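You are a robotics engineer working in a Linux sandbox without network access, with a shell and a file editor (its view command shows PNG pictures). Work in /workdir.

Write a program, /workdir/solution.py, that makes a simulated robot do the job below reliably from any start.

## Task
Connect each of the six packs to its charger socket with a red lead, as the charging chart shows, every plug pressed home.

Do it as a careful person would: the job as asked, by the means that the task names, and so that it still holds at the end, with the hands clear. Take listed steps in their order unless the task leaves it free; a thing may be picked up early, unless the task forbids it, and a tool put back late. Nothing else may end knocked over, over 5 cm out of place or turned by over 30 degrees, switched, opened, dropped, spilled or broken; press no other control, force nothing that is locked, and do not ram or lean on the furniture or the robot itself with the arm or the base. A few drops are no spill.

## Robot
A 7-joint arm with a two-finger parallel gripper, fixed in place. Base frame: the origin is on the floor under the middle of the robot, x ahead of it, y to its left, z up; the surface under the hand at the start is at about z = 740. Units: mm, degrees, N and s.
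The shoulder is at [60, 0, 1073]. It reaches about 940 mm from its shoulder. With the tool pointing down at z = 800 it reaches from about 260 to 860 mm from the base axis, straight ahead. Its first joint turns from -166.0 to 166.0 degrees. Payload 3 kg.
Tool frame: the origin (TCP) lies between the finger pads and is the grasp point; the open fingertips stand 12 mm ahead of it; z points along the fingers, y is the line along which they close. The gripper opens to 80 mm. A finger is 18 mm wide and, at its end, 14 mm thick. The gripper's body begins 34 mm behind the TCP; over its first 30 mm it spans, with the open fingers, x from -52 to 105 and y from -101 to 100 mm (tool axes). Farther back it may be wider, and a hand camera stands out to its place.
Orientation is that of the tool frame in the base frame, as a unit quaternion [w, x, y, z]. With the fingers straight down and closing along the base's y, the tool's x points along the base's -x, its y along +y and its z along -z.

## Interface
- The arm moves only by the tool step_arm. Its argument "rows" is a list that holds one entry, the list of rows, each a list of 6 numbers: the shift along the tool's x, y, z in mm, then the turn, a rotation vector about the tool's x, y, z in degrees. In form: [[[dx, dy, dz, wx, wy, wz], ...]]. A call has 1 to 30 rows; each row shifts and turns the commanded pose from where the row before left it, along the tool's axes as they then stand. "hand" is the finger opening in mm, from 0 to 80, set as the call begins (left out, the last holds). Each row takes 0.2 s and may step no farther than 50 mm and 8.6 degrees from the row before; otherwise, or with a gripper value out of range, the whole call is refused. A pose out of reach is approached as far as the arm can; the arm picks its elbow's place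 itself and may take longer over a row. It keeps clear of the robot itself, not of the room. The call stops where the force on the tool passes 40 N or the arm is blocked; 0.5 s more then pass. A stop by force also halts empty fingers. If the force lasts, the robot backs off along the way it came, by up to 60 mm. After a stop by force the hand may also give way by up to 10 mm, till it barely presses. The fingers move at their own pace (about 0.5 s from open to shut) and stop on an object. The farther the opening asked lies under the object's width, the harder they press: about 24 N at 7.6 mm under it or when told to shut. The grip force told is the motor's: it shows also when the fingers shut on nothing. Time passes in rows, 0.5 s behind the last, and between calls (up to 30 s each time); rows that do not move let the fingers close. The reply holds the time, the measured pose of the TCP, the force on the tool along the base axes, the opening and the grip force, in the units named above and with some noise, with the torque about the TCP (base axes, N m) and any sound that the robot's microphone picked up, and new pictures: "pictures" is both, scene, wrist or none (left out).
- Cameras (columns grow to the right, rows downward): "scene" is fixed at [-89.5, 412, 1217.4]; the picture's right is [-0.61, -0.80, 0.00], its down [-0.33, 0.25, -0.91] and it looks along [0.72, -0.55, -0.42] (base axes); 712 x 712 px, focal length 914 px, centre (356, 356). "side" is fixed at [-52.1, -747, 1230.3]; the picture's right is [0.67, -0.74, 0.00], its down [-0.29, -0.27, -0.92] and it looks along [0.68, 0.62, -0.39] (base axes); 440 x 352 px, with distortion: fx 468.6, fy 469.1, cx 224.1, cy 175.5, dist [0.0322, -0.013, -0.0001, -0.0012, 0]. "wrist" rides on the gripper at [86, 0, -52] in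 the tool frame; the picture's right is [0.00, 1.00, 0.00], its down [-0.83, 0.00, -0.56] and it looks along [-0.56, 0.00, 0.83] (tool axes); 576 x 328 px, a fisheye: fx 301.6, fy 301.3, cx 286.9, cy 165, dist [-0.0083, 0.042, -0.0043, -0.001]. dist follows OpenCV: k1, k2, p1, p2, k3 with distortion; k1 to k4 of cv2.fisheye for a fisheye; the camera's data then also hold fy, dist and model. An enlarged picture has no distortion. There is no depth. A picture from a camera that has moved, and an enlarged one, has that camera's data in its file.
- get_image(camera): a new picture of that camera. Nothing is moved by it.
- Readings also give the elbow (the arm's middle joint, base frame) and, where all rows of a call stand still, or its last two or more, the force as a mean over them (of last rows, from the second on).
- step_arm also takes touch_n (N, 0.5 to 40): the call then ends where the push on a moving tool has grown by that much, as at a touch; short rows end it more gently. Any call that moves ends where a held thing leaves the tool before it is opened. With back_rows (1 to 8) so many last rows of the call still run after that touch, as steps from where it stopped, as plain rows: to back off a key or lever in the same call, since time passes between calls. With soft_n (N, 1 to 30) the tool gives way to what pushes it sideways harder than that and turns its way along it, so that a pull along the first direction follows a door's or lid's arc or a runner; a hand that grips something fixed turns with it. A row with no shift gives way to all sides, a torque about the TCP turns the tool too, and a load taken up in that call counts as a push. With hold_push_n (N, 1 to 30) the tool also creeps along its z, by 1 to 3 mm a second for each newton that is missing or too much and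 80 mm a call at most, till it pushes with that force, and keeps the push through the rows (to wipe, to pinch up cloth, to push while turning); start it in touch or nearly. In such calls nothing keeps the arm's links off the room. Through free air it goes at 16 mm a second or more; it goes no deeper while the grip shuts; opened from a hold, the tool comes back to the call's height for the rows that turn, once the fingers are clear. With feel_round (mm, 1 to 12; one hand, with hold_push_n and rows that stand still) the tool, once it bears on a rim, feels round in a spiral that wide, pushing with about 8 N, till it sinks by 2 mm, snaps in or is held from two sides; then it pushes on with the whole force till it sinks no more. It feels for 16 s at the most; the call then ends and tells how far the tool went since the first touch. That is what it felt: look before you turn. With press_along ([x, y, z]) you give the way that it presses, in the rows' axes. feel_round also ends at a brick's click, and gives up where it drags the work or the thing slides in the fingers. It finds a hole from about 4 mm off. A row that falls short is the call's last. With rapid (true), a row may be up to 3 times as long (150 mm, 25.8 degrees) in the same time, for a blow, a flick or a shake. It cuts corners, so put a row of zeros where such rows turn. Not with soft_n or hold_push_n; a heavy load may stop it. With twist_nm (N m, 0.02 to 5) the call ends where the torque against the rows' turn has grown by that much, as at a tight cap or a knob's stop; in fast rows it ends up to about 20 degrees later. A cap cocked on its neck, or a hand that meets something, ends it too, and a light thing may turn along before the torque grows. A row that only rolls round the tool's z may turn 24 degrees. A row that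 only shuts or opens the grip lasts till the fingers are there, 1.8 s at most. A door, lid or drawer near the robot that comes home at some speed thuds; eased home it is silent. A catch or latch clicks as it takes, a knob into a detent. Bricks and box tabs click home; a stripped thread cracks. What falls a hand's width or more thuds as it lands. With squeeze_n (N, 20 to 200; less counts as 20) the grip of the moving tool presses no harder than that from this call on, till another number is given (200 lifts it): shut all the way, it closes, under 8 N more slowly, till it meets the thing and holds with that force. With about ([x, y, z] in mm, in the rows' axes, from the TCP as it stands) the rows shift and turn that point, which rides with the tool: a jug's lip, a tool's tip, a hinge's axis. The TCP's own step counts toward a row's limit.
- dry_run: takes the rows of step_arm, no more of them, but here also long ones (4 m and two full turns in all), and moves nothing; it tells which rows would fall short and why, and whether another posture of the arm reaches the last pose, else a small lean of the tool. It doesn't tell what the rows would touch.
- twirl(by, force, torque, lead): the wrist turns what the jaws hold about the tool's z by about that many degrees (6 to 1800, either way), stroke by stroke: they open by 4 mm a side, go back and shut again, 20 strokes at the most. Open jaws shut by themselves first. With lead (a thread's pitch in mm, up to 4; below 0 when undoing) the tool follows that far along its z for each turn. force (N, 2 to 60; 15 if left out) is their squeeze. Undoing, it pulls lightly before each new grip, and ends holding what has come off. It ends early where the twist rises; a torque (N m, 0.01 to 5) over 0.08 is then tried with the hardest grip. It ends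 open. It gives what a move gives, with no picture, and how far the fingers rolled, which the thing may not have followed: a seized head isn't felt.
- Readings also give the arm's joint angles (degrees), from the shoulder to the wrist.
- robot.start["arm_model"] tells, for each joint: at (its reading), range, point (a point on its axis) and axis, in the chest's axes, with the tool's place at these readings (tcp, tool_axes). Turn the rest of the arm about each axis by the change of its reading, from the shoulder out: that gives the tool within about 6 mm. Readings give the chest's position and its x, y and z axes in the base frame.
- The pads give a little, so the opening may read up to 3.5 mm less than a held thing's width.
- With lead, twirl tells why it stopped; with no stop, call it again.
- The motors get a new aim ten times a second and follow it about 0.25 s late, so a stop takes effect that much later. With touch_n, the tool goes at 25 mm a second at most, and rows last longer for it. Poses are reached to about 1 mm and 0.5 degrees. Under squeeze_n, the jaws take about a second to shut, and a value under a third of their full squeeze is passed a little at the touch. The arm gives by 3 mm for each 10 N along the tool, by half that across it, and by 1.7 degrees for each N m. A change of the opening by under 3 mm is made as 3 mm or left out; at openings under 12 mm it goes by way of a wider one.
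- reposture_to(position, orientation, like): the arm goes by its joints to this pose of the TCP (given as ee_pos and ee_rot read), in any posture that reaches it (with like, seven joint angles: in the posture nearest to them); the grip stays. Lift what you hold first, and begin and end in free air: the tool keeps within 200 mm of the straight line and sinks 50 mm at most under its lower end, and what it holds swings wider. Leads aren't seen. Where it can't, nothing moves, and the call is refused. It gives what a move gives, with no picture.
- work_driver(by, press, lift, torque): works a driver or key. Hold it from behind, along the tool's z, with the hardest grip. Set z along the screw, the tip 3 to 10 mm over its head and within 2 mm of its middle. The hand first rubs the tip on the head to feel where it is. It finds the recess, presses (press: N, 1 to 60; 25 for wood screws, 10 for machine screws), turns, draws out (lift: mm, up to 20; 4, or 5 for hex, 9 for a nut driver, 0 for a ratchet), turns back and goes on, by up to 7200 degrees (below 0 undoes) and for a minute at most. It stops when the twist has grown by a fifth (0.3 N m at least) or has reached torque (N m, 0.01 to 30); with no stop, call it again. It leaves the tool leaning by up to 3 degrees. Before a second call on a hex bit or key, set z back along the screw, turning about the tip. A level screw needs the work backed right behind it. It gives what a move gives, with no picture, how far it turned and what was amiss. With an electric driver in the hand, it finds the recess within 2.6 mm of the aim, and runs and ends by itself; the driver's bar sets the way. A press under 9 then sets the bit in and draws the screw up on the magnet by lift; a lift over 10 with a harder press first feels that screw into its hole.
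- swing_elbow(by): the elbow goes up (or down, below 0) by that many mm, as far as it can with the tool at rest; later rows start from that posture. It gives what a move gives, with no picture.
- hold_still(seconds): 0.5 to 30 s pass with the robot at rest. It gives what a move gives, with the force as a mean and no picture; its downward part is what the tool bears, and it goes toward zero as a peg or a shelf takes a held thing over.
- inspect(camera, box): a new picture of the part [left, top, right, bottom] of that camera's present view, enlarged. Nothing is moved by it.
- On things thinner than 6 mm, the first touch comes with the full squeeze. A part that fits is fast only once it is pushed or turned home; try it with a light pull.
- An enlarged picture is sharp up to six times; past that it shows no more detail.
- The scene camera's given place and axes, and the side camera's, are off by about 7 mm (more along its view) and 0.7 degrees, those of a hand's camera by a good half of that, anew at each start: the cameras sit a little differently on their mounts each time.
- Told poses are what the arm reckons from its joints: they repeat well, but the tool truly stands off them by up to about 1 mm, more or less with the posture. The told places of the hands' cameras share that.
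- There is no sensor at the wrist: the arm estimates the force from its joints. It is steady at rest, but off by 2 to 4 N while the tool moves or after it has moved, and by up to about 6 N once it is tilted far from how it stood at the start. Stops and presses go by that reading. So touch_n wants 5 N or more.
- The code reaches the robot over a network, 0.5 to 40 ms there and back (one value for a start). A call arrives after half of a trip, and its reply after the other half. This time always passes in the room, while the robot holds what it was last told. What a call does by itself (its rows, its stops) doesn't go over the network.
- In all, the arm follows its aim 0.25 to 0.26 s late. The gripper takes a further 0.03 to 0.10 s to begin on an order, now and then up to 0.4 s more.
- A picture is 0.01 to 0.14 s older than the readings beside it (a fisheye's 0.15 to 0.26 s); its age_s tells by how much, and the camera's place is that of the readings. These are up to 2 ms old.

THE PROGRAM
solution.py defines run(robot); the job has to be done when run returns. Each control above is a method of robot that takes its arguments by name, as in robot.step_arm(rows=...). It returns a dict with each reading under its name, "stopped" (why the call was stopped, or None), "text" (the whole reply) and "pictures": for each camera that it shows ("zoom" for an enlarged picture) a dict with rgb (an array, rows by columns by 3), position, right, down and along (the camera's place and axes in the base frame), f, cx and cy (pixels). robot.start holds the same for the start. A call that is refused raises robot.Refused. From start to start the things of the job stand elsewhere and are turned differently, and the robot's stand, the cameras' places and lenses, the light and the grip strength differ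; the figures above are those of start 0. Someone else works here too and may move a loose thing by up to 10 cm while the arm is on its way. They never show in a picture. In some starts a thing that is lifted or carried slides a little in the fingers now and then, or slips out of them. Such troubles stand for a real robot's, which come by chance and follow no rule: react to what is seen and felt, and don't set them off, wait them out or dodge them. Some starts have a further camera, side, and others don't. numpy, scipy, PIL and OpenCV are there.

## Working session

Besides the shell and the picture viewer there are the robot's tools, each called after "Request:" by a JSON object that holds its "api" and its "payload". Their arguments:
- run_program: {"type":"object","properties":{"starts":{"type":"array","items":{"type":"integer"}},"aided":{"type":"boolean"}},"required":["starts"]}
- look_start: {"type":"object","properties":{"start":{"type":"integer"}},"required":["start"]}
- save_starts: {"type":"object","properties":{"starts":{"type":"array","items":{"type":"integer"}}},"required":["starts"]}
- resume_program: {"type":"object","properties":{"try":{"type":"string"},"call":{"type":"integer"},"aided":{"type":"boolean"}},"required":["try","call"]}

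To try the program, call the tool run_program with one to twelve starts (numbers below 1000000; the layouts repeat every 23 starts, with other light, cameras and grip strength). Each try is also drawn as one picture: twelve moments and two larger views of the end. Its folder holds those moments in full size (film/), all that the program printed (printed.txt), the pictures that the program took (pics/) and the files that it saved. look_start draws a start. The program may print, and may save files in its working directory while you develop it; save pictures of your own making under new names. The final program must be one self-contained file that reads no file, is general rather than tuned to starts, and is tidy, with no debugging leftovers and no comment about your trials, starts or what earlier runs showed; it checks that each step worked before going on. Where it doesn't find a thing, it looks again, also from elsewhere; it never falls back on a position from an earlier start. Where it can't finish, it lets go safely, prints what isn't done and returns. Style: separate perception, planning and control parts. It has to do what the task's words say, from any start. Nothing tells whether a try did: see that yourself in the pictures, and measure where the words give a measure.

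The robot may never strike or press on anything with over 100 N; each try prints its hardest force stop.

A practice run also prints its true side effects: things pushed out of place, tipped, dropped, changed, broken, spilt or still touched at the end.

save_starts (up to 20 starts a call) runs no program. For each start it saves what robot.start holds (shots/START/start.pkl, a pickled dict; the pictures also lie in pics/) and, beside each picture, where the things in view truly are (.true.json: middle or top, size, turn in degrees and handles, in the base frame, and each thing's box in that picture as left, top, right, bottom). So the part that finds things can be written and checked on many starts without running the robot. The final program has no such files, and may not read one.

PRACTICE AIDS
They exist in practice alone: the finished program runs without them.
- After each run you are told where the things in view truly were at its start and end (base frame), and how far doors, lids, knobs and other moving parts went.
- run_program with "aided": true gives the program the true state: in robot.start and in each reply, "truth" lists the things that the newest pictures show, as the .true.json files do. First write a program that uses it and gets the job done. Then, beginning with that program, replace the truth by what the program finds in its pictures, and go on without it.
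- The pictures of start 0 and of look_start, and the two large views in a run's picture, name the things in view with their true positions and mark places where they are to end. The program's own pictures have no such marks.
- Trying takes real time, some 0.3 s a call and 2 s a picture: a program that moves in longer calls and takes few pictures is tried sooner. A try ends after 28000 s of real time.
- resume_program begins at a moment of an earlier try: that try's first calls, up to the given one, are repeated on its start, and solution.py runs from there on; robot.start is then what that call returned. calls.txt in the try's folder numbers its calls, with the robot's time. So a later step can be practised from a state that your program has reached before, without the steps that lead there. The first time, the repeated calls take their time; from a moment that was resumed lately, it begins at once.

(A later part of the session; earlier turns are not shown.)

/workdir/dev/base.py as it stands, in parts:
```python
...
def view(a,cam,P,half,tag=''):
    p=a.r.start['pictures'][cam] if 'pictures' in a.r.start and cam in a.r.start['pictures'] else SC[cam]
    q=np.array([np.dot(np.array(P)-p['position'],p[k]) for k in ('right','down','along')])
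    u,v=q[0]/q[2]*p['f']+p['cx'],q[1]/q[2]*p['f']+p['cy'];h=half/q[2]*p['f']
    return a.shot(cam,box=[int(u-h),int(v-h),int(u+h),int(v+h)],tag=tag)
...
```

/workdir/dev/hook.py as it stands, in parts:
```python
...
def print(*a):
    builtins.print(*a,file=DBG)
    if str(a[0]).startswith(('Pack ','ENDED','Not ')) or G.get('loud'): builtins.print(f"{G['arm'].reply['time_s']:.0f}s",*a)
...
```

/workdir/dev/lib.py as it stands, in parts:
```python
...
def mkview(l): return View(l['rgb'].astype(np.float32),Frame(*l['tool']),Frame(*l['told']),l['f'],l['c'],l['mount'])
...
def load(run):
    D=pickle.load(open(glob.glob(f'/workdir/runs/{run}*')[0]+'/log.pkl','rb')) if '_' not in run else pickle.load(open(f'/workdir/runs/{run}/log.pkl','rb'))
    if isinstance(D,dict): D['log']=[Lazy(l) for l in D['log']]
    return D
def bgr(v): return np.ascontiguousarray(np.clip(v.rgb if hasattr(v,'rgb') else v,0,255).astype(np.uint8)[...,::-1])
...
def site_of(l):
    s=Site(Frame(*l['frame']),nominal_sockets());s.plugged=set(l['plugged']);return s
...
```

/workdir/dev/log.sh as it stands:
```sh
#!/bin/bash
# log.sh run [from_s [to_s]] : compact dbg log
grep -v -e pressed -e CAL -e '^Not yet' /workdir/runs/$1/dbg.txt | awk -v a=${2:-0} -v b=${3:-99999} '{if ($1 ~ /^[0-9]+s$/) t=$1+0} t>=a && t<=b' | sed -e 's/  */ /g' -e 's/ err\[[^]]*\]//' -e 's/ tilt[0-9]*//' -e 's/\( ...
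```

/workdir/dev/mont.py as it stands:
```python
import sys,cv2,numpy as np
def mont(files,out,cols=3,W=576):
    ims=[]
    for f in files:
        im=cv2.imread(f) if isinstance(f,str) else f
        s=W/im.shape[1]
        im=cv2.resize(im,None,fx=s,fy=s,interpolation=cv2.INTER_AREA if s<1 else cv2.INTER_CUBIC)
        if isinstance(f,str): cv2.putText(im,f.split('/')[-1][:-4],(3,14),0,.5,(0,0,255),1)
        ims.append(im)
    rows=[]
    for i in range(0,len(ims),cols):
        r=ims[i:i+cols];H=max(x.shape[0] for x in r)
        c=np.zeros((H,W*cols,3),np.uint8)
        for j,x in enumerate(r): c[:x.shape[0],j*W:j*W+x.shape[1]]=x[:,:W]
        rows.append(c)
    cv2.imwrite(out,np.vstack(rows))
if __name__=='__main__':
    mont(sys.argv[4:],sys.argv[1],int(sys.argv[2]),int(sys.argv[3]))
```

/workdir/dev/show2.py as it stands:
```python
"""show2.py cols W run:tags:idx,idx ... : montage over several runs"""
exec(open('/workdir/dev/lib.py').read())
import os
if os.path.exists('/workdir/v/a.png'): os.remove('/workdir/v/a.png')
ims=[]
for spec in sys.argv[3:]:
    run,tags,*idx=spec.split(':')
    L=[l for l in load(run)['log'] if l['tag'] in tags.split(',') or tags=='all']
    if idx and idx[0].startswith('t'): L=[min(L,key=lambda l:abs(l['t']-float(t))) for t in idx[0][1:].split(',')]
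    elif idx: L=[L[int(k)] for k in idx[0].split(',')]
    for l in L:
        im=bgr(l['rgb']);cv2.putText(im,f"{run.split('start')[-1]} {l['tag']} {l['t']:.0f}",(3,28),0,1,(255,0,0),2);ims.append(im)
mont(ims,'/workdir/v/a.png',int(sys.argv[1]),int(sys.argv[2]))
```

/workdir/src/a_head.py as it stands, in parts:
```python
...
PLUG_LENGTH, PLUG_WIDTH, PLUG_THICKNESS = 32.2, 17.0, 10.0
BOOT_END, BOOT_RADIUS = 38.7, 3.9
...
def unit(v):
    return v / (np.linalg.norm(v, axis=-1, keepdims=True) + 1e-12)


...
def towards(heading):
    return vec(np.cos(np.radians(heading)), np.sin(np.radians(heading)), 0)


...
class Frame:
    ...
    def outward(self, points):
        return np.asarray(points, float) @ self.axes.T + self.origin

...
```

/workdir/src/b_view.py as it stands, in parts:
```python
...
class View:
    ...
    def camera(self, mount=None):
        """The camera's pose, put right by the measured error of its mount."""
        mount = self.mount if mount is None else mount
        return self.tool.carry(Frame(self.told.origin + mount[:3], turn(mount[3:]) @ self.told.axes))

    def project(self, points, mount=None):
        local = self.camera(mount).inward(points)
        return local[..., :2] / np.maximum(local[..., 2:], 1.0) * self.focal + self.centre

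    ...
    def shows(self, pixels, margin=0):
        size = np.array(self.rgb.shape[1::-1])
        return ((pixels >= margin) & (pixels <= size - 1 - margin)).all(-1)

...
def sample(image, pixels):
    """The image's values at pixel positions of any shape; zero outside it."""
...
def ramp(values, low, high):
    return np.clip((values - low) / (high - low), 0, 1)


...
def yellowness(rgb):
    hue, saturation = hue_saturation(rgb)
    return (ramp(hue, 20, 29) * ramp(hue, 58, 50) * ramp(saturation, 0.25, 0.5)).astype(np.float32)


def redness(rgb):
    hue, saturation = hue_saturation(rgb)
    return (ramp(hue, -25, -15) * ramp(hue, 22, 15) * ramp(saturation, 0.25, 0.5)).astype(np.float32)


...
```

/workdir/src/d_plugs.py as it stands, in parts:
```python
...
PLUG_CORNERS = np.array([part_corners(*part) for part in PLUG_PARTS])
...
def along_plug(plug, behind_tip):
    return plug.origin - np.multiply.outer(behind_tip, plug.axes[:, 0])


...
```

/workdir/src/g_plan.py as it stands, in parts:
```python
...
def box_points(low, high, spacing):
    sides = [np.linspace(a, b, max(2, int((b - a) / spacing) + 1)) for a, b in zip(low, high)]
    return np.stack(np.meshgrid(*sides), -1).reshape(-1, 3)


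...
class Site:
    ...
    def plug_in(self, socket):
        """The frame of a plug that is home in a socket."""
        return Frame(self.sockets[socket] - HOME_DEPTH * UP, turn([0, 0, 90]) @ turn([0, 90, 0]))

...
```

```bash
cd /workdir; cat runs/048_start16/dbg.txt | cut -c1-200; for r in 045_start3 045_start9 045_start14; do echo == $r; dev/log.sh $r; done; grep peck runs/045_start*/dbg.txt | cut -d/ -f2- | cut -c1-120 | awk '{$1=$1};1' | cut -c1-110
```

```text
-141 76 [0, 0, 0, 0, 0, 165, 180, 210, 240, 270]
-141 0 [90, 105, 120, 0, 150, 165, 180, 210, 240, 270]
-141 -80 [90, 105, 120, 135, 150, 165, 180, 210, 240, 270]
-141 150 [0, 0, 0, 0, 0, 0, 180, 210, 240, 270]
-110 76 [90, 105, 120, 135, 0, 165, 180, 210, 240, 270]
-110 150 [0, 0, 0, 0, 0, 0, 180, 210, 240, 270]
-110 -150 [90, 105, 120, 135, 150, 165, 180, 210, 240, 270]
-85 76 [90, 105, 120, 135, 150, 165, 180, 210, 240, 270]
34.69465947151184 None 329.9
END  p3:-0.6/1 c5:-0.6/0
== 045_start3

42s plug [-72 -157 5] h165 p-1 r-1 | 49s pick [-64 -159 14 165 13 0 ] w 16
77s plug [-134 118 4] h90 p-1 r0 | 84s pick [-134 109 15 89 46 0 ] w 16 d43 d90 d90 pk | 123s PACK 4
136s TROUBLE in measure_plug a plug is not seen clearly [-64 -14 242 133 0 0 ] 80 
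149s plug [-77 -138 16] h-141 p48 r171 | 156s pick [-75 -137 30 225 7 0 ] w 16 d42 d79 d87 d88 pk | 204s CHARGER 2
223s plug [12 182 5] h150 p-0 r2 | 230s pick [19 181 17 149 0 12 ] w 16
262s plug [-131 -116 4] h-91 p-1 r-2 | 269s pick [-131 -108 14 269 13 0 ] w 16
300s plug [-136 119 5] h90 p-1 r-0 | 307s pick [-136 110 15 89 46 0 ] w 16 d42 d90 d90 pk | 347s PACK 5
359s plug [21 -204 19] h-121 p53 r107 | 366s pick [21 -204 33 231 3 0 ] w 9 d45T d87T d86T pk | 416s CHARGER 6
434s plug [-3 245 6 ] h180 p-1 r3 | 442s pick [5 245 14 179 13 0 ] w 16
474s plug [-135 -115 5] h-91 p-1 r-2 | 481s pick [-135 -106 15 268 46 0 ] w 16 d46 d81 d91 d91 pk | 526s PACK 3
537s plug [-62 146 17 ] h129 p49 r161 | 545s pick [-63 143 30 142 6 -12 ] w 16 d32 d101 d101 pk pk pk | 613s CHARGER 5
629s plug [41 321 5] h-174 p-2 r-6 | 636s pick [49 322 14 186 13 0 ] w 16
667s plug [-136 -117 5] h-92 p-1 r-0 | 675s pick [-135 -108 15 268 46 0 ] w 16 d48 d80 d90 d90 pk | 720s PACK 2
734s plug [-68 192 17] h131 p48 r159 | 741s pick [-69 189 31 144 6 -12 ] w 16 d35 d87 d87 pk | 782s CHARGER 1
803s plug [-17 -220 5] h179 p-1 r-2 | 810s pick [-9 -220 14 178 12 0 ] w 16
843s plug [-143 91 4] h91 p-0 r-177 | 850s pick [-143 82 15 91 46 0 ] w 16 d42 d90 d91 pk | 889s PACK 6
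901s plug [-67 -243 17] h-130 p50 r19 | 909s pick [-68 -240 31 216 4 12 ] w 16 d42 d94 d94 pk pk | 966s CHARGER 4
988s plug [16 -275 5] h180 p-1 r-0  | 995s pick [25 -275 14 179 12 0 ] w 16
1028s plug [-147 88 5] h93 p-1 r-178  | 1035s pick [-147 79 15 93 46 0 ] w 16 d43 d87 d87 pk pk pk pk pk | 1122s PACK 1
1134s plug [-46 0 18] h-114 p54 r23  | 1141s pick [-48 2 32 223 0 12 ] w 16 d54 d89 d89 pk | 1183s CHARGER 3
END
== 045_start9

40s plug [-70 208 5] h-162 p-1 r1 | 47s pick [-62 211 14 197 13 0 ] w 16
77s plug [-135 -119 5] h-92 p-0 r-0 | 85s pick [-135 -109 15 268 46 0 ] w 16 d43 d53 d91 d91 pk | 133s PACK 3
145s plug [-60 146 17] h127 p49 r161 | 153s pick [-61 144 31 140 5 -12 ] w 16 d52 d74 d82 d87 d87 pk | 210s CHARGER 5
228s plug [25 -248 5] h-180 p-1 r1 | 235s pick [33 -248 14 180 13 0 ] w 16
267s plug [-143 90 5] h92 p-0 r-176 | 274s pick [-143 81 15 92 46 0 ] w 16 d43 d88 d88 pk | 316s PACK 4
327s plug [-62 -143 17] h-127 p51 r19 | 335s pick [-64 -141 31 218 3 12 ] w 16 d54 d76 d86 d86 pk | 385s CHARGER 2
401s plug [37 190 5] h165 p-1 r-1 | 408s pick [45 191 17 165 0 12 ] w 15
440s plug [-133 -117 5] h-90 p-1 r1 | 448s pick [-133 -107 15 269 46 0 ] w 16 d49 d60 d92 d91 pk | 496s PACK 2
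507s plug [-81 193 17] h132 p47 r153 | 515s pick [-82 190 31 153 6 -12 ] w 16 d51 d62 d83 d86 d86 pk | 570s CHARGER 1 | 588s pick [146 -194 12 120 0 0 ] w 3
618s plug [-222 -30 5] h166 p-1 r1 | 626s pick [-213 -32 14 165 12 0 ] w 16
656s plug [-120 93 5] h80 p-1 r-180 | 663s pick [-121 83 15 80 46 0 ] w 16 d49 d51 d85 d85 pk | 710s PACK 5
725s plug [41 -224 18] h-95 p55 r-41 | 731s pick [45 -223 32 297 0 -12 ] w 16 d57 d63 d74 d84 d86 d87 pk | 802s CHARGER 6
818s plug [98 328 5] h158 p-0 r2 | 825s pick [106 324 14 157 12 0 ] w 16
858s plug [-135 -120 5] h-92 p-1 r-3 | 866s pick [-134 -110 15 267 46 0 ] w 16 d40 d86 d85 pk | 908s PACK 1 c1:0.1/6
920s plug [-66 239 17] h134 p52 r162 | 928s pick [-67 236 31 146 3 -12 ] w 16 d53 d90 d89 pk | 972s CHARGER 3 c1:0.1/6 c2:0.1/4
988s plug [22 -303 5] h-179 p-1 r-1  | 994s pick [31 -303 14 181 13 0 ] w 16
1032s plug [22 -301 5] h-180 p-1 r0  | 1038s pick [21 -301 12 180 1 0 ] w 16
1070s plug [-144 98 5] h93 p-0 r-176  | 1078s pick [-144 88 15 93 46 0 ] w 16 d50 d72 d88 d88 pk | 1125s PACK 6 c1:0.1/6 c2:0.1/4
1137s plug [-59 -246 18] h-124 p51 r22  | 1144s pick [-60 -243 32 221 4 12 ] w 16 d53 d82 d87 d87 pk | 1194s CHARGER 4 c1:0.1/6 c2:0.1/4
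END c1:0.1/6 c2:0.1/4
== 045_start14

40s plug [-33 184 5] h180 p-1 r0 | 48s pick [-26 186 17 173 1 12 ] w 15
79s plug [-131 -118 5] h-91 p-1 r-1 | 87s pick [-131 -108 15 268 46 0 ] w 16 d41 d88 d88 pk | 126s PACK 3
138s plug [-54 144 17] h124 p49 r161 | 145s pick [-55 141 31 138 6 -12 ] w 16 d51 d79 d86 d86 pk | 195s CHARGER 5
212s plug [21 -230 5 ] h-161 p-1 r0 | 219s pick [29 -227 14 199 13 0 ] w 15
254s plug [-145 90 5] h93 p-1 r178 | 261s pick [-144 80 15 93 46 0 ] w 16 d43 d82 d89 d89 pk | 306s PACK 4
320s plug [-57 -147 17] h-124 p52 r18 | 327s pick [-59 -145 31 221 3 12 ] w 16 d52 d79 d86 d86 pk | 375s CHARGER 2
391s plug [-60 230 5] h-172 p-2 r-1 | 398s pick [-52 231 14 188 13 0 ] w 16
430s plug [-134 -118 5] h-90 p-1 r0 | 438s pick [-134 -108 15 269 46 0 ] w 16 d42 d91 d90 pk | 477s PACK 2
489s plug [-68 192 17] h131 p48 r160 | 496s pick [-69 189 31 144 6 -12 ] w 16 d41 d91 d91 pk | 538s CHARGER 1
556s plug [42 -324 4] h-160 p-1 r6  | 563s pick [50 -321 12 200 1 0 ] w 16
598s plug [-140 87 5] h93 p0 r169 | 605s pick [-140 77 15 92 46 0 ] w 16 d40 d87 d88 pk | 646s PACK 5
658s plug [-65 -191 17] h-130 p51 r19  | 665s pick [-66 -189 31 216 4 12 ] w 16 d41 d88 d89 pk | 707s CHARGER 6
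723s plug [-28 308 5] h-166 p-1 r0 | 730s pick [-20 310 14 194 13 0 ] w 16
760s plug [-135 -117 5] h-91 p-1 r0 | 768s pick [-135 -107 15 268 46 0 ] w 16 d40 d91 d91 pk pk pk pk pk | 856s PACK 1
868s plug [-46 254 17] h115 p49 r159 | 875s pick [-48 251 31 130 5 -12 ] w 16 d42 d93 d-7 d93 d-4
905s TROUBLE in measure_again the plug has shifted in the fingers [0 18 148 270 2 -0 ] 16 
945s plug [-81 166 18] h-32 p69 r-3 | 958s pick [-90 171 30 152 -25 0 ] w 16 d87 d88 d88 pk pk pk pk pk
1033s TROUBLE in press_home a plug would not go into its socket [95 19 93 270 -2 -0 ] 16 
1066s plug [-78 101 19] h66 p59 r36 | 1074s pick [-84 101 32 123 -7 -12 ] w 9 d60T d81T d83T d85T d84T pk pk | 1146s CHARGER 3
1196s TROUBLE in fetch_lead no loose lead is found [81 400 280 179 30 0] 80 
1235s plug [-3 -172 5] h-165 p-1 r-1 | 1242s pick [-6 -176 17 195 0 -12 ] w 16
1274s plug [-127 103 5] h82 p-0 r-176 | 1281s pick [-128 93 15 81 46 0 ] w 16 d49 d80 d88 d88 pk | 1328s PACK 6
1342s plug [-88 -193 16] h-138 p36 r74 | 1349s pick [-85 -190 30 226 20 0 ] w 9 d39T d88T d88T pk | 1393s CHARGER 4
END
045_start14/dbg.txt: peck 0 0 touch -1.2 sunk 3.8 [ 0.5 -0.2 -5. ] []
045_start14/dbg.txt: peck 0 0 touch -1.3 sunk 3.3 [ 0.7 -0.7 -4.6] []
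045_start14/dbg.txt: peck 0 0 touch -1.1 sunk 3.2 [ 0.2 -0.5 -4.3] []
045_start14/dbg.txt: peck 0 0 touch -0.8 sunk 2.8 [ 0.7 0.2 -3.6] []
045_start14/dbg.txt: peck 0 0 touch -1.0 sunk 3.1 [ 0.1 -0.4 -4.1] []
045_start14/dbg.txt: peck 0 0 touch -1.0 sunk 3.8 [-0.3 0.8 -4.8] []
045_start14/dbg.txt: peck 0 0 touch -1.9 sunk 6.4 [-0.1 0.1 -8.3] ['snap']
045_start14/dbg.txt: peck 0 0 touch -1.5 sunk 6.2 [ 0.2 -0.3 -7.7] ['snap']
045_start14/dbg.txt: peck 0 0 touch -0.4 sunk 1.7 [-0.1 0.3 -2.1] []
045_start14/dbg.txt: peck 0 2.2 touch -0.7 sunk 0.7 [ 0.9 0.3 -1.4] []
045_start14/dbg.txt: peck 0 -2.2 touch -0.9 sunk 2.0 [ 0.1 0.7 -2.9] []
045_start14/dbg.txt: peck 1.8 0 touch -1.2 sunk 1.3 [-1. -0.1 -2.5] []
045_start14/dbg.txt: peck -1.8 0 touch -1.6 sunk 2.7 [ 1.2 0.3 -4.3] []
045_start14/dbg.txt: peck 0 0 touch 2.6 sunk 0.4 [-0.2 -1.4 2.2] []
045_start14/dbg.txt: peck 0 2.2 touch 1.6 sunk 0.2 [-1.4 -2.1 1.4] []
045_start14/dbg.txt: peck 0 -2.2 touch 2.4 sunk 0.2 [-0.8 -1.8 2.2] []
045_start14/dbg.txt: peck 1.8 0 touch 1.6 sunk -0.3 [-0.2 -1.2 1.9] []
045_start14/dbg.txt: peck -1.8 0 touch 2.3 sunk 0.2 [-1.1 -1.5 2.1] []
045_start14/dbg.txt: peck 0 0 touch -1.3 sunk 1.7 [-0.5 0.2 -3. ] []
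045_start14/dbg.txt: peck 0 2.2 touch -1.4 sunk 3.3 [ 0.2 -1.4 -4.7] []
045_start14/dbg.txt: peck 0 0 touch -1.5 sunk 6.4 [-0.1 0.4 -7.9] ['snap']
045_start14/dbg.txt: peck 0 0 touch -1.8 sunk 6.9 [ 0.4 0.4 -8.7] ['snap']
045_start16/dbg.txt: peck 0 0 touch -1.6 sunk 2.5 [ 0.5 0.9 -4.1] []
045_start16/dbg.txt: peck 0 0 touch 0.3 sunk 8.0 [ 2.2 -0.8 -7.7] ['snap']
045_start3/dbg.txt: peck 0 0 touch -1.3 sunk 7.0 [ 0.6 0.2 -8.3] ['snap']
045_start3/dbg.txt: peck 0 0 touch -1.2 sunk 3.2 [ 0.6 0.1 -4.4] []
045_start3/dbg.txt: peck 0 0 touch -1.7 sunk 6.4 [-0.1 1. -8.1] ['snap']
045_start3/dbg.txt: peck 0 0 touch -0.8 sunk 3.9 [-0. -0. -4.7] []
045_start3/dbg.txt: peck 0 0 touch -1.5 sunk 6.6 [ 0.3 0.4 -8.1] ['snap']
045_start3/dbg.txt: peck 0 0 touch 2.0 sunk 0.0 [1.6 1.1 2. ] []
045_start3/dbg.txt: peck 0 2.2 touch -0.9 sunk 0.1 [ 0.5 0. -1. ] []
045_start3/dbg.txt: peck 0 -2.2 touch 1.8 sunk 10.8 [ 0.8 1.2 -9. ] ['snap']
045_start3/dbg.txt: peck 0 0 touch -2.0 sunk 6.3 [ 0.2 0.5 -8.3] ['snap']
045_start3/dbg.txt: peck 0 0 touch -1.2 sunk 3.0 [ 0.4 0.5 -4.2] []
045_start3/dbg.txt: peck 0 0 touch -1.3 sunk 3.0 [ 0.2 -1. -4.3] []
045_start3/dbg.txt: peck 0 0 touch -0.3 sunk 0.8 [ 1.1 -0.6 -1.1] []
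045_start3/dbg.txt: peck 0 2.2 touch -1.4 sunk 3.5 [ 0.5 -1.3 -4.9] []
045_start3/dbg.txt: peck 0 0 touch -0.8 sunk 1.3 [-0.2 0.2 -2.1] []
045_start3/dbg.txt: peck 0 2.2 touch -0.8 sunk 1.5 [-0.2 -0.7 -2.3] []
045_start3/dbg.txt: peck 0 -2.2 touch -0.9 sunk 0.1 [ 1. 0.2 -1. ] []
045_start3/dbg.txt: peck 1.8 0 touch -0.8 sunk 1.0 [-1.3 0.4 -1.8] []
045_start3/dbg.txt: peck -1.8 0 touch -0.9 sunk 2.8 [ 1.4 0.5 -3.7] []
045_start3/dbg.txt: peck 0 0 touch -1.2 sunk 3.1 [ 0.3 0.2 -4.3] []
045_start9/dbg.txt: peck 0 0 touch -1.6 sunk 6.4 [ 0. -0.7 -8. ] ['snap']
045_start9/dbg.txt: peck 0 0 touch -1.3 sunk 6.3 [ 0.1 -1. -7.6] ['snap']
045_start9/dbg.txt: peck 0 0 touch -1.1 sunk 6.6 [ 0.2 0. -7.7] ['snap']
045_start9/dbg.txt: peck 0 0 touch -1.3 sunk 3.4 [ 0.4 -1. -4.7] []
045_start9/dbg.txt: peck 0 0 touch -1.3 sunk 3.4 [ 0.3 0.3 -4.7] []
045_start9/dbg.txt: peck 0 0 touch -1.0 sunk 3.4 [ 0.4 0.6 -4.4] []
045_start9/dbg.txt: peck 0 0 touch -1.8 sunk 2.9 [ 0. 0.3 -4.7] []
045_start9/dbg.txt: peck 0 0 touch -0.5 sunk 3.0 [-0.3 -0.3 -3.5] []
045_start9/dbg.txt: peck 0 0 touch 0.2 sunk 8.2 [-0.1 0.3 -8. ] ['snap']
045_start9/dbg.txt: peck 0 0 touch -1.2 sunk 7.0 [ 0.6 0.8 -8.2] ['snap']
045_start9/dbg.txt: peck 0 0 touch -1.7 sunk 2.7 [-0. 0.3 -4.4] []
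045_start9/dbg.txt: peck 0 0 touch -1.1 sunk 3.3 [ 0.7 0.1 -4.4] []
```

```bash
cd /workdir; python3 dev/show2.py 3 520 045_start9:final_views; ls shots/0 shots/0/pics; python3 -c "
import json,glob
f=glob.glob('shots/0/pics/*scene*.true.json')[0]
d=json.load(open(f))
for t in (d if isinstance(d,list) else d['things']): print(str(t)[:170])
" | head -30
```

```text
shots/0:
pics
start.pkl

shots/0/pics:
000_scene.json
000_scene.png
000_scene.true.json
000_side.json
000_side.png
000_side.true.json
000_wrist.json
000_wrist.png
000_wrist.true.json
{'name': 'charging lead', 'centre': [659.0, 33.0, 754.0], 'corners': [[739.0, 8.0, 745.0], [699.0, 53.0, 753.0], [573.0, 48.0, 745.0], [573.0, 48.0, 745.0]], 'top_z': 767
{'name': 'yellow plug', 'centre': [756.0, 3.0, 745.0], 'size': [17.0, 10.0, 38.0], 'yaw': -104.0, 'tilt': 90, 'foot_top_z': [740.0, 750.0], 'box': [182, 400, 202, 419]}
{'name': 'yellow plug', 'centre': [556.0, 52.0, 745.0], 'size': [17.0, 10.0, 38.0], 'yaw': -104.0, 'tilt': 90, 'foot_top_z': [740.0, 750.0], 'box': [236, 490, 261, 517]}
{'name': 'charging lead', 'centre': [640.0, 85.0, 743.0], 'corners': [[556.0, 101.0, 745.0], [723.0, 68.0, 745.0], [681.0, 106.0, 742.0], [556.0, 101.0, 745.0]], 'top_z':
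{'name': 'yellow plug', 'centre': [741.0, 65.0, 745.0], 'size': [17.0, 10.0, 38.0], 'yaw': -101.0, 'tilt': 90, 'foot_top_z': [740.0, 750.0], 'box': [137, 421, 158, 442]}
{'name': 'yellow plug', 'centre': [539.0, 105.0, 745.0], 'size': [17.0, 10.0, 38.0], 'yaw': -101.0, 'tilt': 90, 'foot_top_z': [740.0, 750.0], 'box': [194, 517, 221, 547]}
{'name': 'charging lead', 'centre': [550.0, 155.0, 743.0], 'corners': [[465.0, 145.0, 745.0], [634.0, 166.0, 745.0], [634.0, 166.0, 745.0], [465.0, 145.0, 745.0]], 'top_z
{'name': 'yellow plug', 'centre': [652.0, 168.0, 745.0], 'size': [17.0, 10.0, 38.0], 'yaw': -83.0, 'tilt': 90, 'foot_top_z': [740.0, 750.0], 'box': [72, 488, 104, 513]}
{'name': 'yellow plug', 'centre': [447.0, 143.0, 745.0], 'size': [17.0, 10.0, 38.0], 'yaw': -83.0, 'tilt': 90, 'foot_top_z': [740.0, 750.0], 'box': [204, 585, 243, 619]}
{'name': 'charging lead', 'centre': [697.0, -328.0, 744.0], 'corners': [[736.0, -353.0, 742.0], [781.0, -320.0, 745.0], [612.0, -334.0, 745.0], [612.0, -334.0, 745.0]], '
{'name': 'yellow plug', 'centre': [799.0, -318.0, 745.0], 'size': [17.0, 10.0, 38.0], 'yaw': -85.0, 'tilt': 90, 'foot_top_z': [740.0, 750.0], 'box': [376, 323, 400, 337]}
{'name': 'yellow plug', 'centre': [594.0, -335.0, 745.0], 'size': [17.0, 10.0, 38.0], 'yaw': -85.0, 'tilt': 90, 'foot_top_z': [740.0, 750.0], 'box': [495, 369, 525, 385]}
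{'name': 'charging lead', 'centre': [562.0, -371.0, 743.0], 'corners': [[643.0, -399.0, 745.0], [643.0, -399.0, 745.0], [482.0, -342.0, 745.0], [482.0, -342.0, 745.0]], '
{'name': 'yellow plug', 'centre': [660.0, -405.0, 745.0], 'size': [17.0, 10.0, 38.0], 'yaw': -109.0, 'tilt': 90, 'foot_top_z': [740.0, 750.0], 'box': [498, 338, 519, 354]
{'name': 'yellow plug', 'centre': [465.0, -336.0, 745.0], 'size': [17.0, 10.0, 38.0], 'yaw': -109.0, 'tilt': 90, 'foot_top_z': [740.0, 750.0], 'box': [582, 407, 610, 427]
{'name': 'charging lead', 'centre': [629.0, -461.0, 743.0], 'corners': [[669.0, -485.0, 742.0], [714.0, -451.0, 745.0], [590.0, -436.0, 742.0], [545.0, -470.0, 745.0]], '
```

View /workdir/v/a.png

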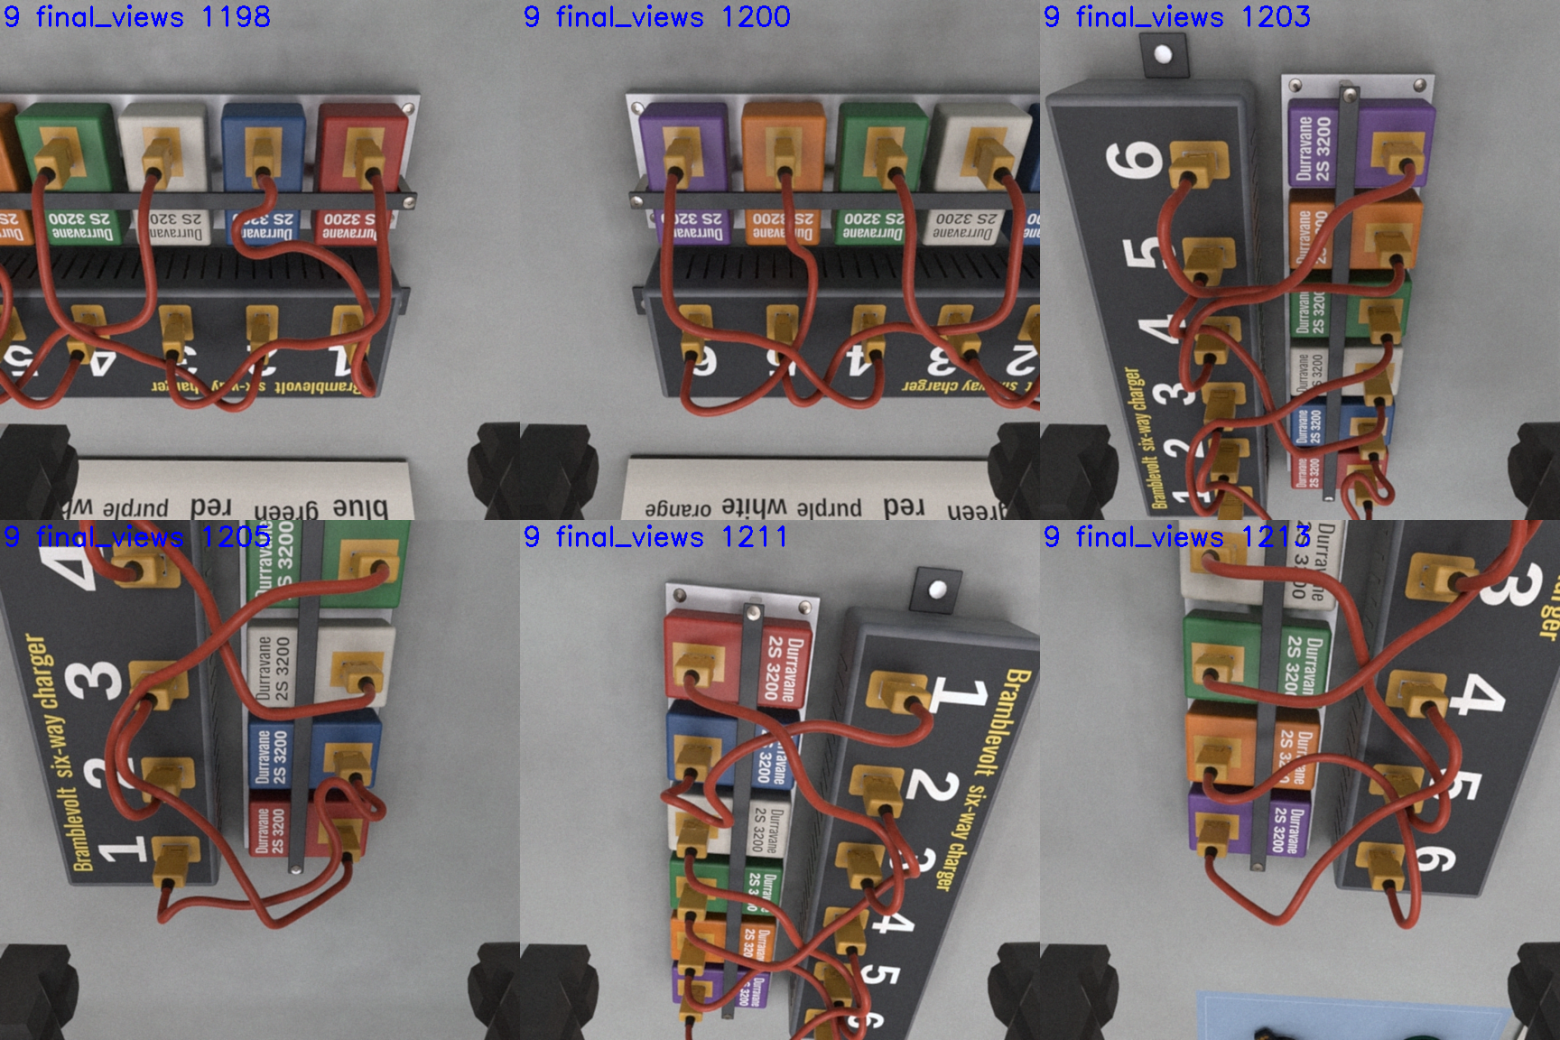

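```bash
cd /workdir; cat >> src/d_plugs.py <<'EOF'


def back_likeness(view, plug, shifts):
    """How well the yellow back and the black boot of a plug show in a view, for each of these shifts of it."""
    back, grid = along_plug(plug, PLUG_LENGTH), np.arange(-60, 61) * 0.4
    sight = unit(back - view.camera().origin)
    right = unit(np.cross(sight, plug.axes[:, 0]))
    plane = np.stack([right, np.cross(sight, right)], 1)
    points = back + np.stack(np.meshgrid(grid, grid), -1) @ plane.T
    if not view.shows(view.project(points[20::80, 20::80])).all():
        return None
    colours = view.colours(points)
    yellow, red = yellowness(colours), redness(colours)
    black = ramp(colours.max(-1), 0.5 * np.median(view.rgb[::8, ::8, 1]), 0.25 * np.median(view.rgb[::8, ::8, 1]))

    def shadow(corners):
        pixels = (((plug.outward(corners) - back) @ plane / 0.4 + 30) * 16).astype(np.int32)
        return cv2.fillConvexPoly(np.zeros((61, 61), np.float32), cv2.convexHull(pixels), 1, shift=4)

    ring = BOOT_RADIUS * np.array([towards(angle)[::-1] for angle in range(0, 360, 30)]) * 0.9
    boot = shadow(np.concatenate([ring - [PLUG_LENGTH, 0, 0], ring - [BOOT_END - 2, 0, 0]]))
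    body = shadow(box_points((-PLUG_LENGTH, -8.2, -4.6), (6 - PLUG_LENGTH, 8.2, 4.6), 99)) * (1 - boot)
    beyond = shadow(box_points((-PLUG_LENGTH - 1, -10.5, -7), (-PLUG_LENGTH, 10.5, 7), 99))
    beyond *= (1 - boot) * (1 - shadow(PLUG_CORNERS.reshape(-1, 3) * [1, 1.1, 1.2] - [1, 0, 0]))
    terms = ((yellow + red / 2, body), (black * (1 - yellow) + red / 4, boot), (1 - yellow - red / 2, beyond))
    likeness = sum(cv2.filter2D(image.astype(np.float32), -1, shape / shape.sum()) for image, shape in terms) / 3
    return sample(likeness, shifts @ plane / 0.4 + 60)


def seat_of(views, home):
    """How far the back of a plug stands off the place it has when home; None if there is no such plug."""
    shifts = box_points((-9, -9, -3), (9, 9, 9), 0.5)
    likeness = [each for each in (back_likeness(view, home, shifts) for view in views) if each is not None]
    likeness = np.mean(likeness, 0)
    return shifts[np.argmax(likeness)], likeness.max()
EOF
cat > /tmp/chk.py <<'EOF'
exec(open('/workdir/dev/lib.py').read())
import time
for run in sys.argv[1:]:
    D=load(run);V=[mkview(l) for l in D['log'] if l['tag'] in('final_views','check_plugs')]
    l=D['log'][-1];site=site_of(l);site.sockets=D['sockets']
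    print(run,len(V),l['plugged'])
    for k in range(12):
        t=time.time();s,q=seat_of(V,site.plug_in(k));c=along_plug(site.plug_in(k),19)
        tr=[f"{(p-c).round(1)} t{t}" for p,y,t in (D['truth'] or []) if np.linalg.norm(p-c)<20]
        print(' ',k,s,round(float(q),2),tr)
EOF
python3 /tmp/chk.py 045_start9 045_start3 045_start14 041_start14
```

```text
045_start9 6 [0, 1, 2, 3, 4, 5, 6, 7, 8, 9, 10, 11]
  0 [1.  0.5 1. ] 0.59 ['[0.5 0.7 0.1] t0']
  1 [0. 0. 0.] 0.61 ['[0.4 0.7 0.1] t1']
  2 [ 0.5 -1.   0.5] 0.68 ['[0.4 0.7 0.1] t1']
  3 [0.  1.5 1. ] 0.64 ['[0.3 0.7 0.1] t2']
  4 [0.  1.  1.5] 0.61 ['[0.2 0.7 0.1] t1']
  5 [ 0.   0.5 -0.5] 0.68 []
  6 [1.  2.5 0.5] 0.66 ['[1.2 2.6 0.1] t6']
  7 [ 0.5 -1.5  0. ] 0.62 ['[ 1.1 -0.4  0.1] t4']
  8 [0.  1.  1.5] 0.64 ['[0.1 1.6 0.1] t3']
  9 [0.  0.  1.5] 0.69 []
  10 [ 0.5  1.  -0.5] 0.59 ['[1.  0.6 0.1] t1']
  11 [0.5 0.5 1. ] 0.71 ['[0.9 0.6 0.1] t1']
045_start3 6 [0, 1, 2, 3, 4, 5, 6, 7, 8, 9, 10, 11]
  0 [0.5 0.  0.5] 0.62 []
  1 [ 0. -1.  0.] 0.64 ['[ 0.1 -1.  -0.9] t1']
  2 [ 0.5 -0.5  1. ] 0.69 ['[ 0.  -1.  -0.9] t1']
  3 [0.5 1.  1.5] 0.66 ['[-0.  -1.  -0.9] t1']
  4 [0.  0.5 1.5] 0.63 ['[-0.  -1.  -0.9] t1']
  5 [0.5 0.5 0. ] 0.7 ['[-0.1 -1.  -0.9] t1']
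  6 [ 0.5 -0.5  0.5] 0.68 ['[ 0.8 -1.  -0.9] t1']
  7 [ 0. -1.  1.] 0.67 ['[-0.2 -2.  -0.9] t3']
  8 [0. 0. 2.] 0.67 []
  9 [0.  0.5 1.5] 0.71 ['[ 0.7 -1.  -0.9] t0']
  10 [0.5 1.5 0. ] 0.63 ['[-0.3 -0.  -0.9] t2']
  11 [0. 0. 0.] 0.66 ['[-0.4 -1.  -0.9] t1']
045_start14 6 [0, 1, 2, 3, 4, 5, 6, 7, 8, 9, 10, 11]
  0 [ 0.5 -1.   1.5] 0.62 ['[0.2 0.9 0.3] t2']
  1 [ 0.  -0.5 -0.5] 0.65 ['[0.3 0.9 0.3] t1']
  2 [ 0.  -1.   0.5] 0.69 ['[0.4 0.9 0.3] t1']
  3 [1.  1.  1.5] 0.64 ['[1.6 0.9 0.3] t2']
  4 [0.  0.5 1.5] 0.64 []
  5 [0. 0. 0.] 0.69 ['[0.8 0.9 0.3] t0']
  6 [ 0.5 -0.5  0.5] 0.68 ['[0.9 1.2 0.3] t1']
  7 [-0.5  0.   0.5] 0.66 ['[0.  1.2 0.3] t2']
  8 [0.  0.  1.5] 0.64 ['[0.2 1.2 0.3] t1']
  9 [0.5 0.5 1.5] 0.66 ['[1.3 1.2 0.3] t2']
  10 [ 0. -1.  1.] 0.64 ['[0.4 0.2 0.3] t2']
  11 [ 1.  -1.   0.5] 0.71 []
041_start14 6 [0, 1, 2, 3, 4, 6, 7, 8, 10, 11]
  0 [0. 0. 1.] 0.63 ['[0.3 0.9 0.3] t1']
  1 [ 0.  -0.5  0. ] 0.65 ['[0.4 0.9 0.3] t1']
  2 [ 0. -1.  1.] 0.7 ['[0.5 0.9 0.3] t1']
  3 [0.5 1.  1.5] 0.65 ['[0.6 0.9 0.3] t1']
  4 [0.  0.5 2. ] 0.64 []
  5 [ 7.   2.5 -1. ] 0.42 []
  6 [ 1.5 -0.5  1.5] 0.67 ['[1.  1.2 0.4] t3']
  7 [ 0.5 -1.5  0.5] 0.63 ['[1.1 0.2 0.4] t3']
  8 [0. 0. 2.] 0.68 ['[0.2 1.2 0.4] t0']
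  9 [-8.5  2.  -3. ] 0.44 []
  10 [0.  0.  1.5] 0.7 ['[0.4 1.2 0.4] t1']
  11 [3.  0.5 2.5] 0.64 []
```

```bash
cd /workdir; cat > /tmp/chk2.py <<'EOF'
exec(open('/workdir/dev/lib.py').read())
D=load(sys.argv[1]);V=[mkview(l) for l in D['log'] if l['tag'] in('final_views','check_plugs')]
l=D['log'][-1];site=site_of(l);site.sockets=D['sockets']
print(V[0].rgb.shape)
rows=[]
for k in map(int,sys.argv[2].split(',')):
    plug=site.plug_in(k);row=[]
    for view in V:
        back, grid = along_plug(plug, PLUG_LENGTH), np.arange(-100, 101) * 0.15
        sight = unit(back - view.camera().origin)
        right = unit(np.cross(sight, plug.axes[:, 0]))
        plane = np.stack([right, np.cross(sight, right)], 1)
        im=bgr(view.colours(back + np.stack(np.meshgrid(grid, grid), -1) @ plane.T)*1.3)
        ring = BOOT_RADIUS * np.array([towards(angle)[::-1] for angle in range(0, 360, 30)])
        for c in (ring - [PLUG_LENGTH, 0, 0],ring - [BOOT_END, 0, 0], box_points((-PLUG_LENGTH, -8.4, -4.8), (- PLUG_LENGTH, 8.4, 4.8), 99)):
            cv2.polylines(im,[cv2.convexHull((((plug.outward(c) - back) @ plane / 0.15 + 100) * 16).astype(np.int32))],True,(255,255,0),1,cv2.LINE_AA,4)
        row.append(im)
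    rows.append(np.hstack(row))
cv2.imwrite('/workdir/v/a.png',np.vstack(rows))
EOF
python3 /tmp/chk2.py 045_start3 1,4,8,11
```

```text
(576, 576, 3)
```

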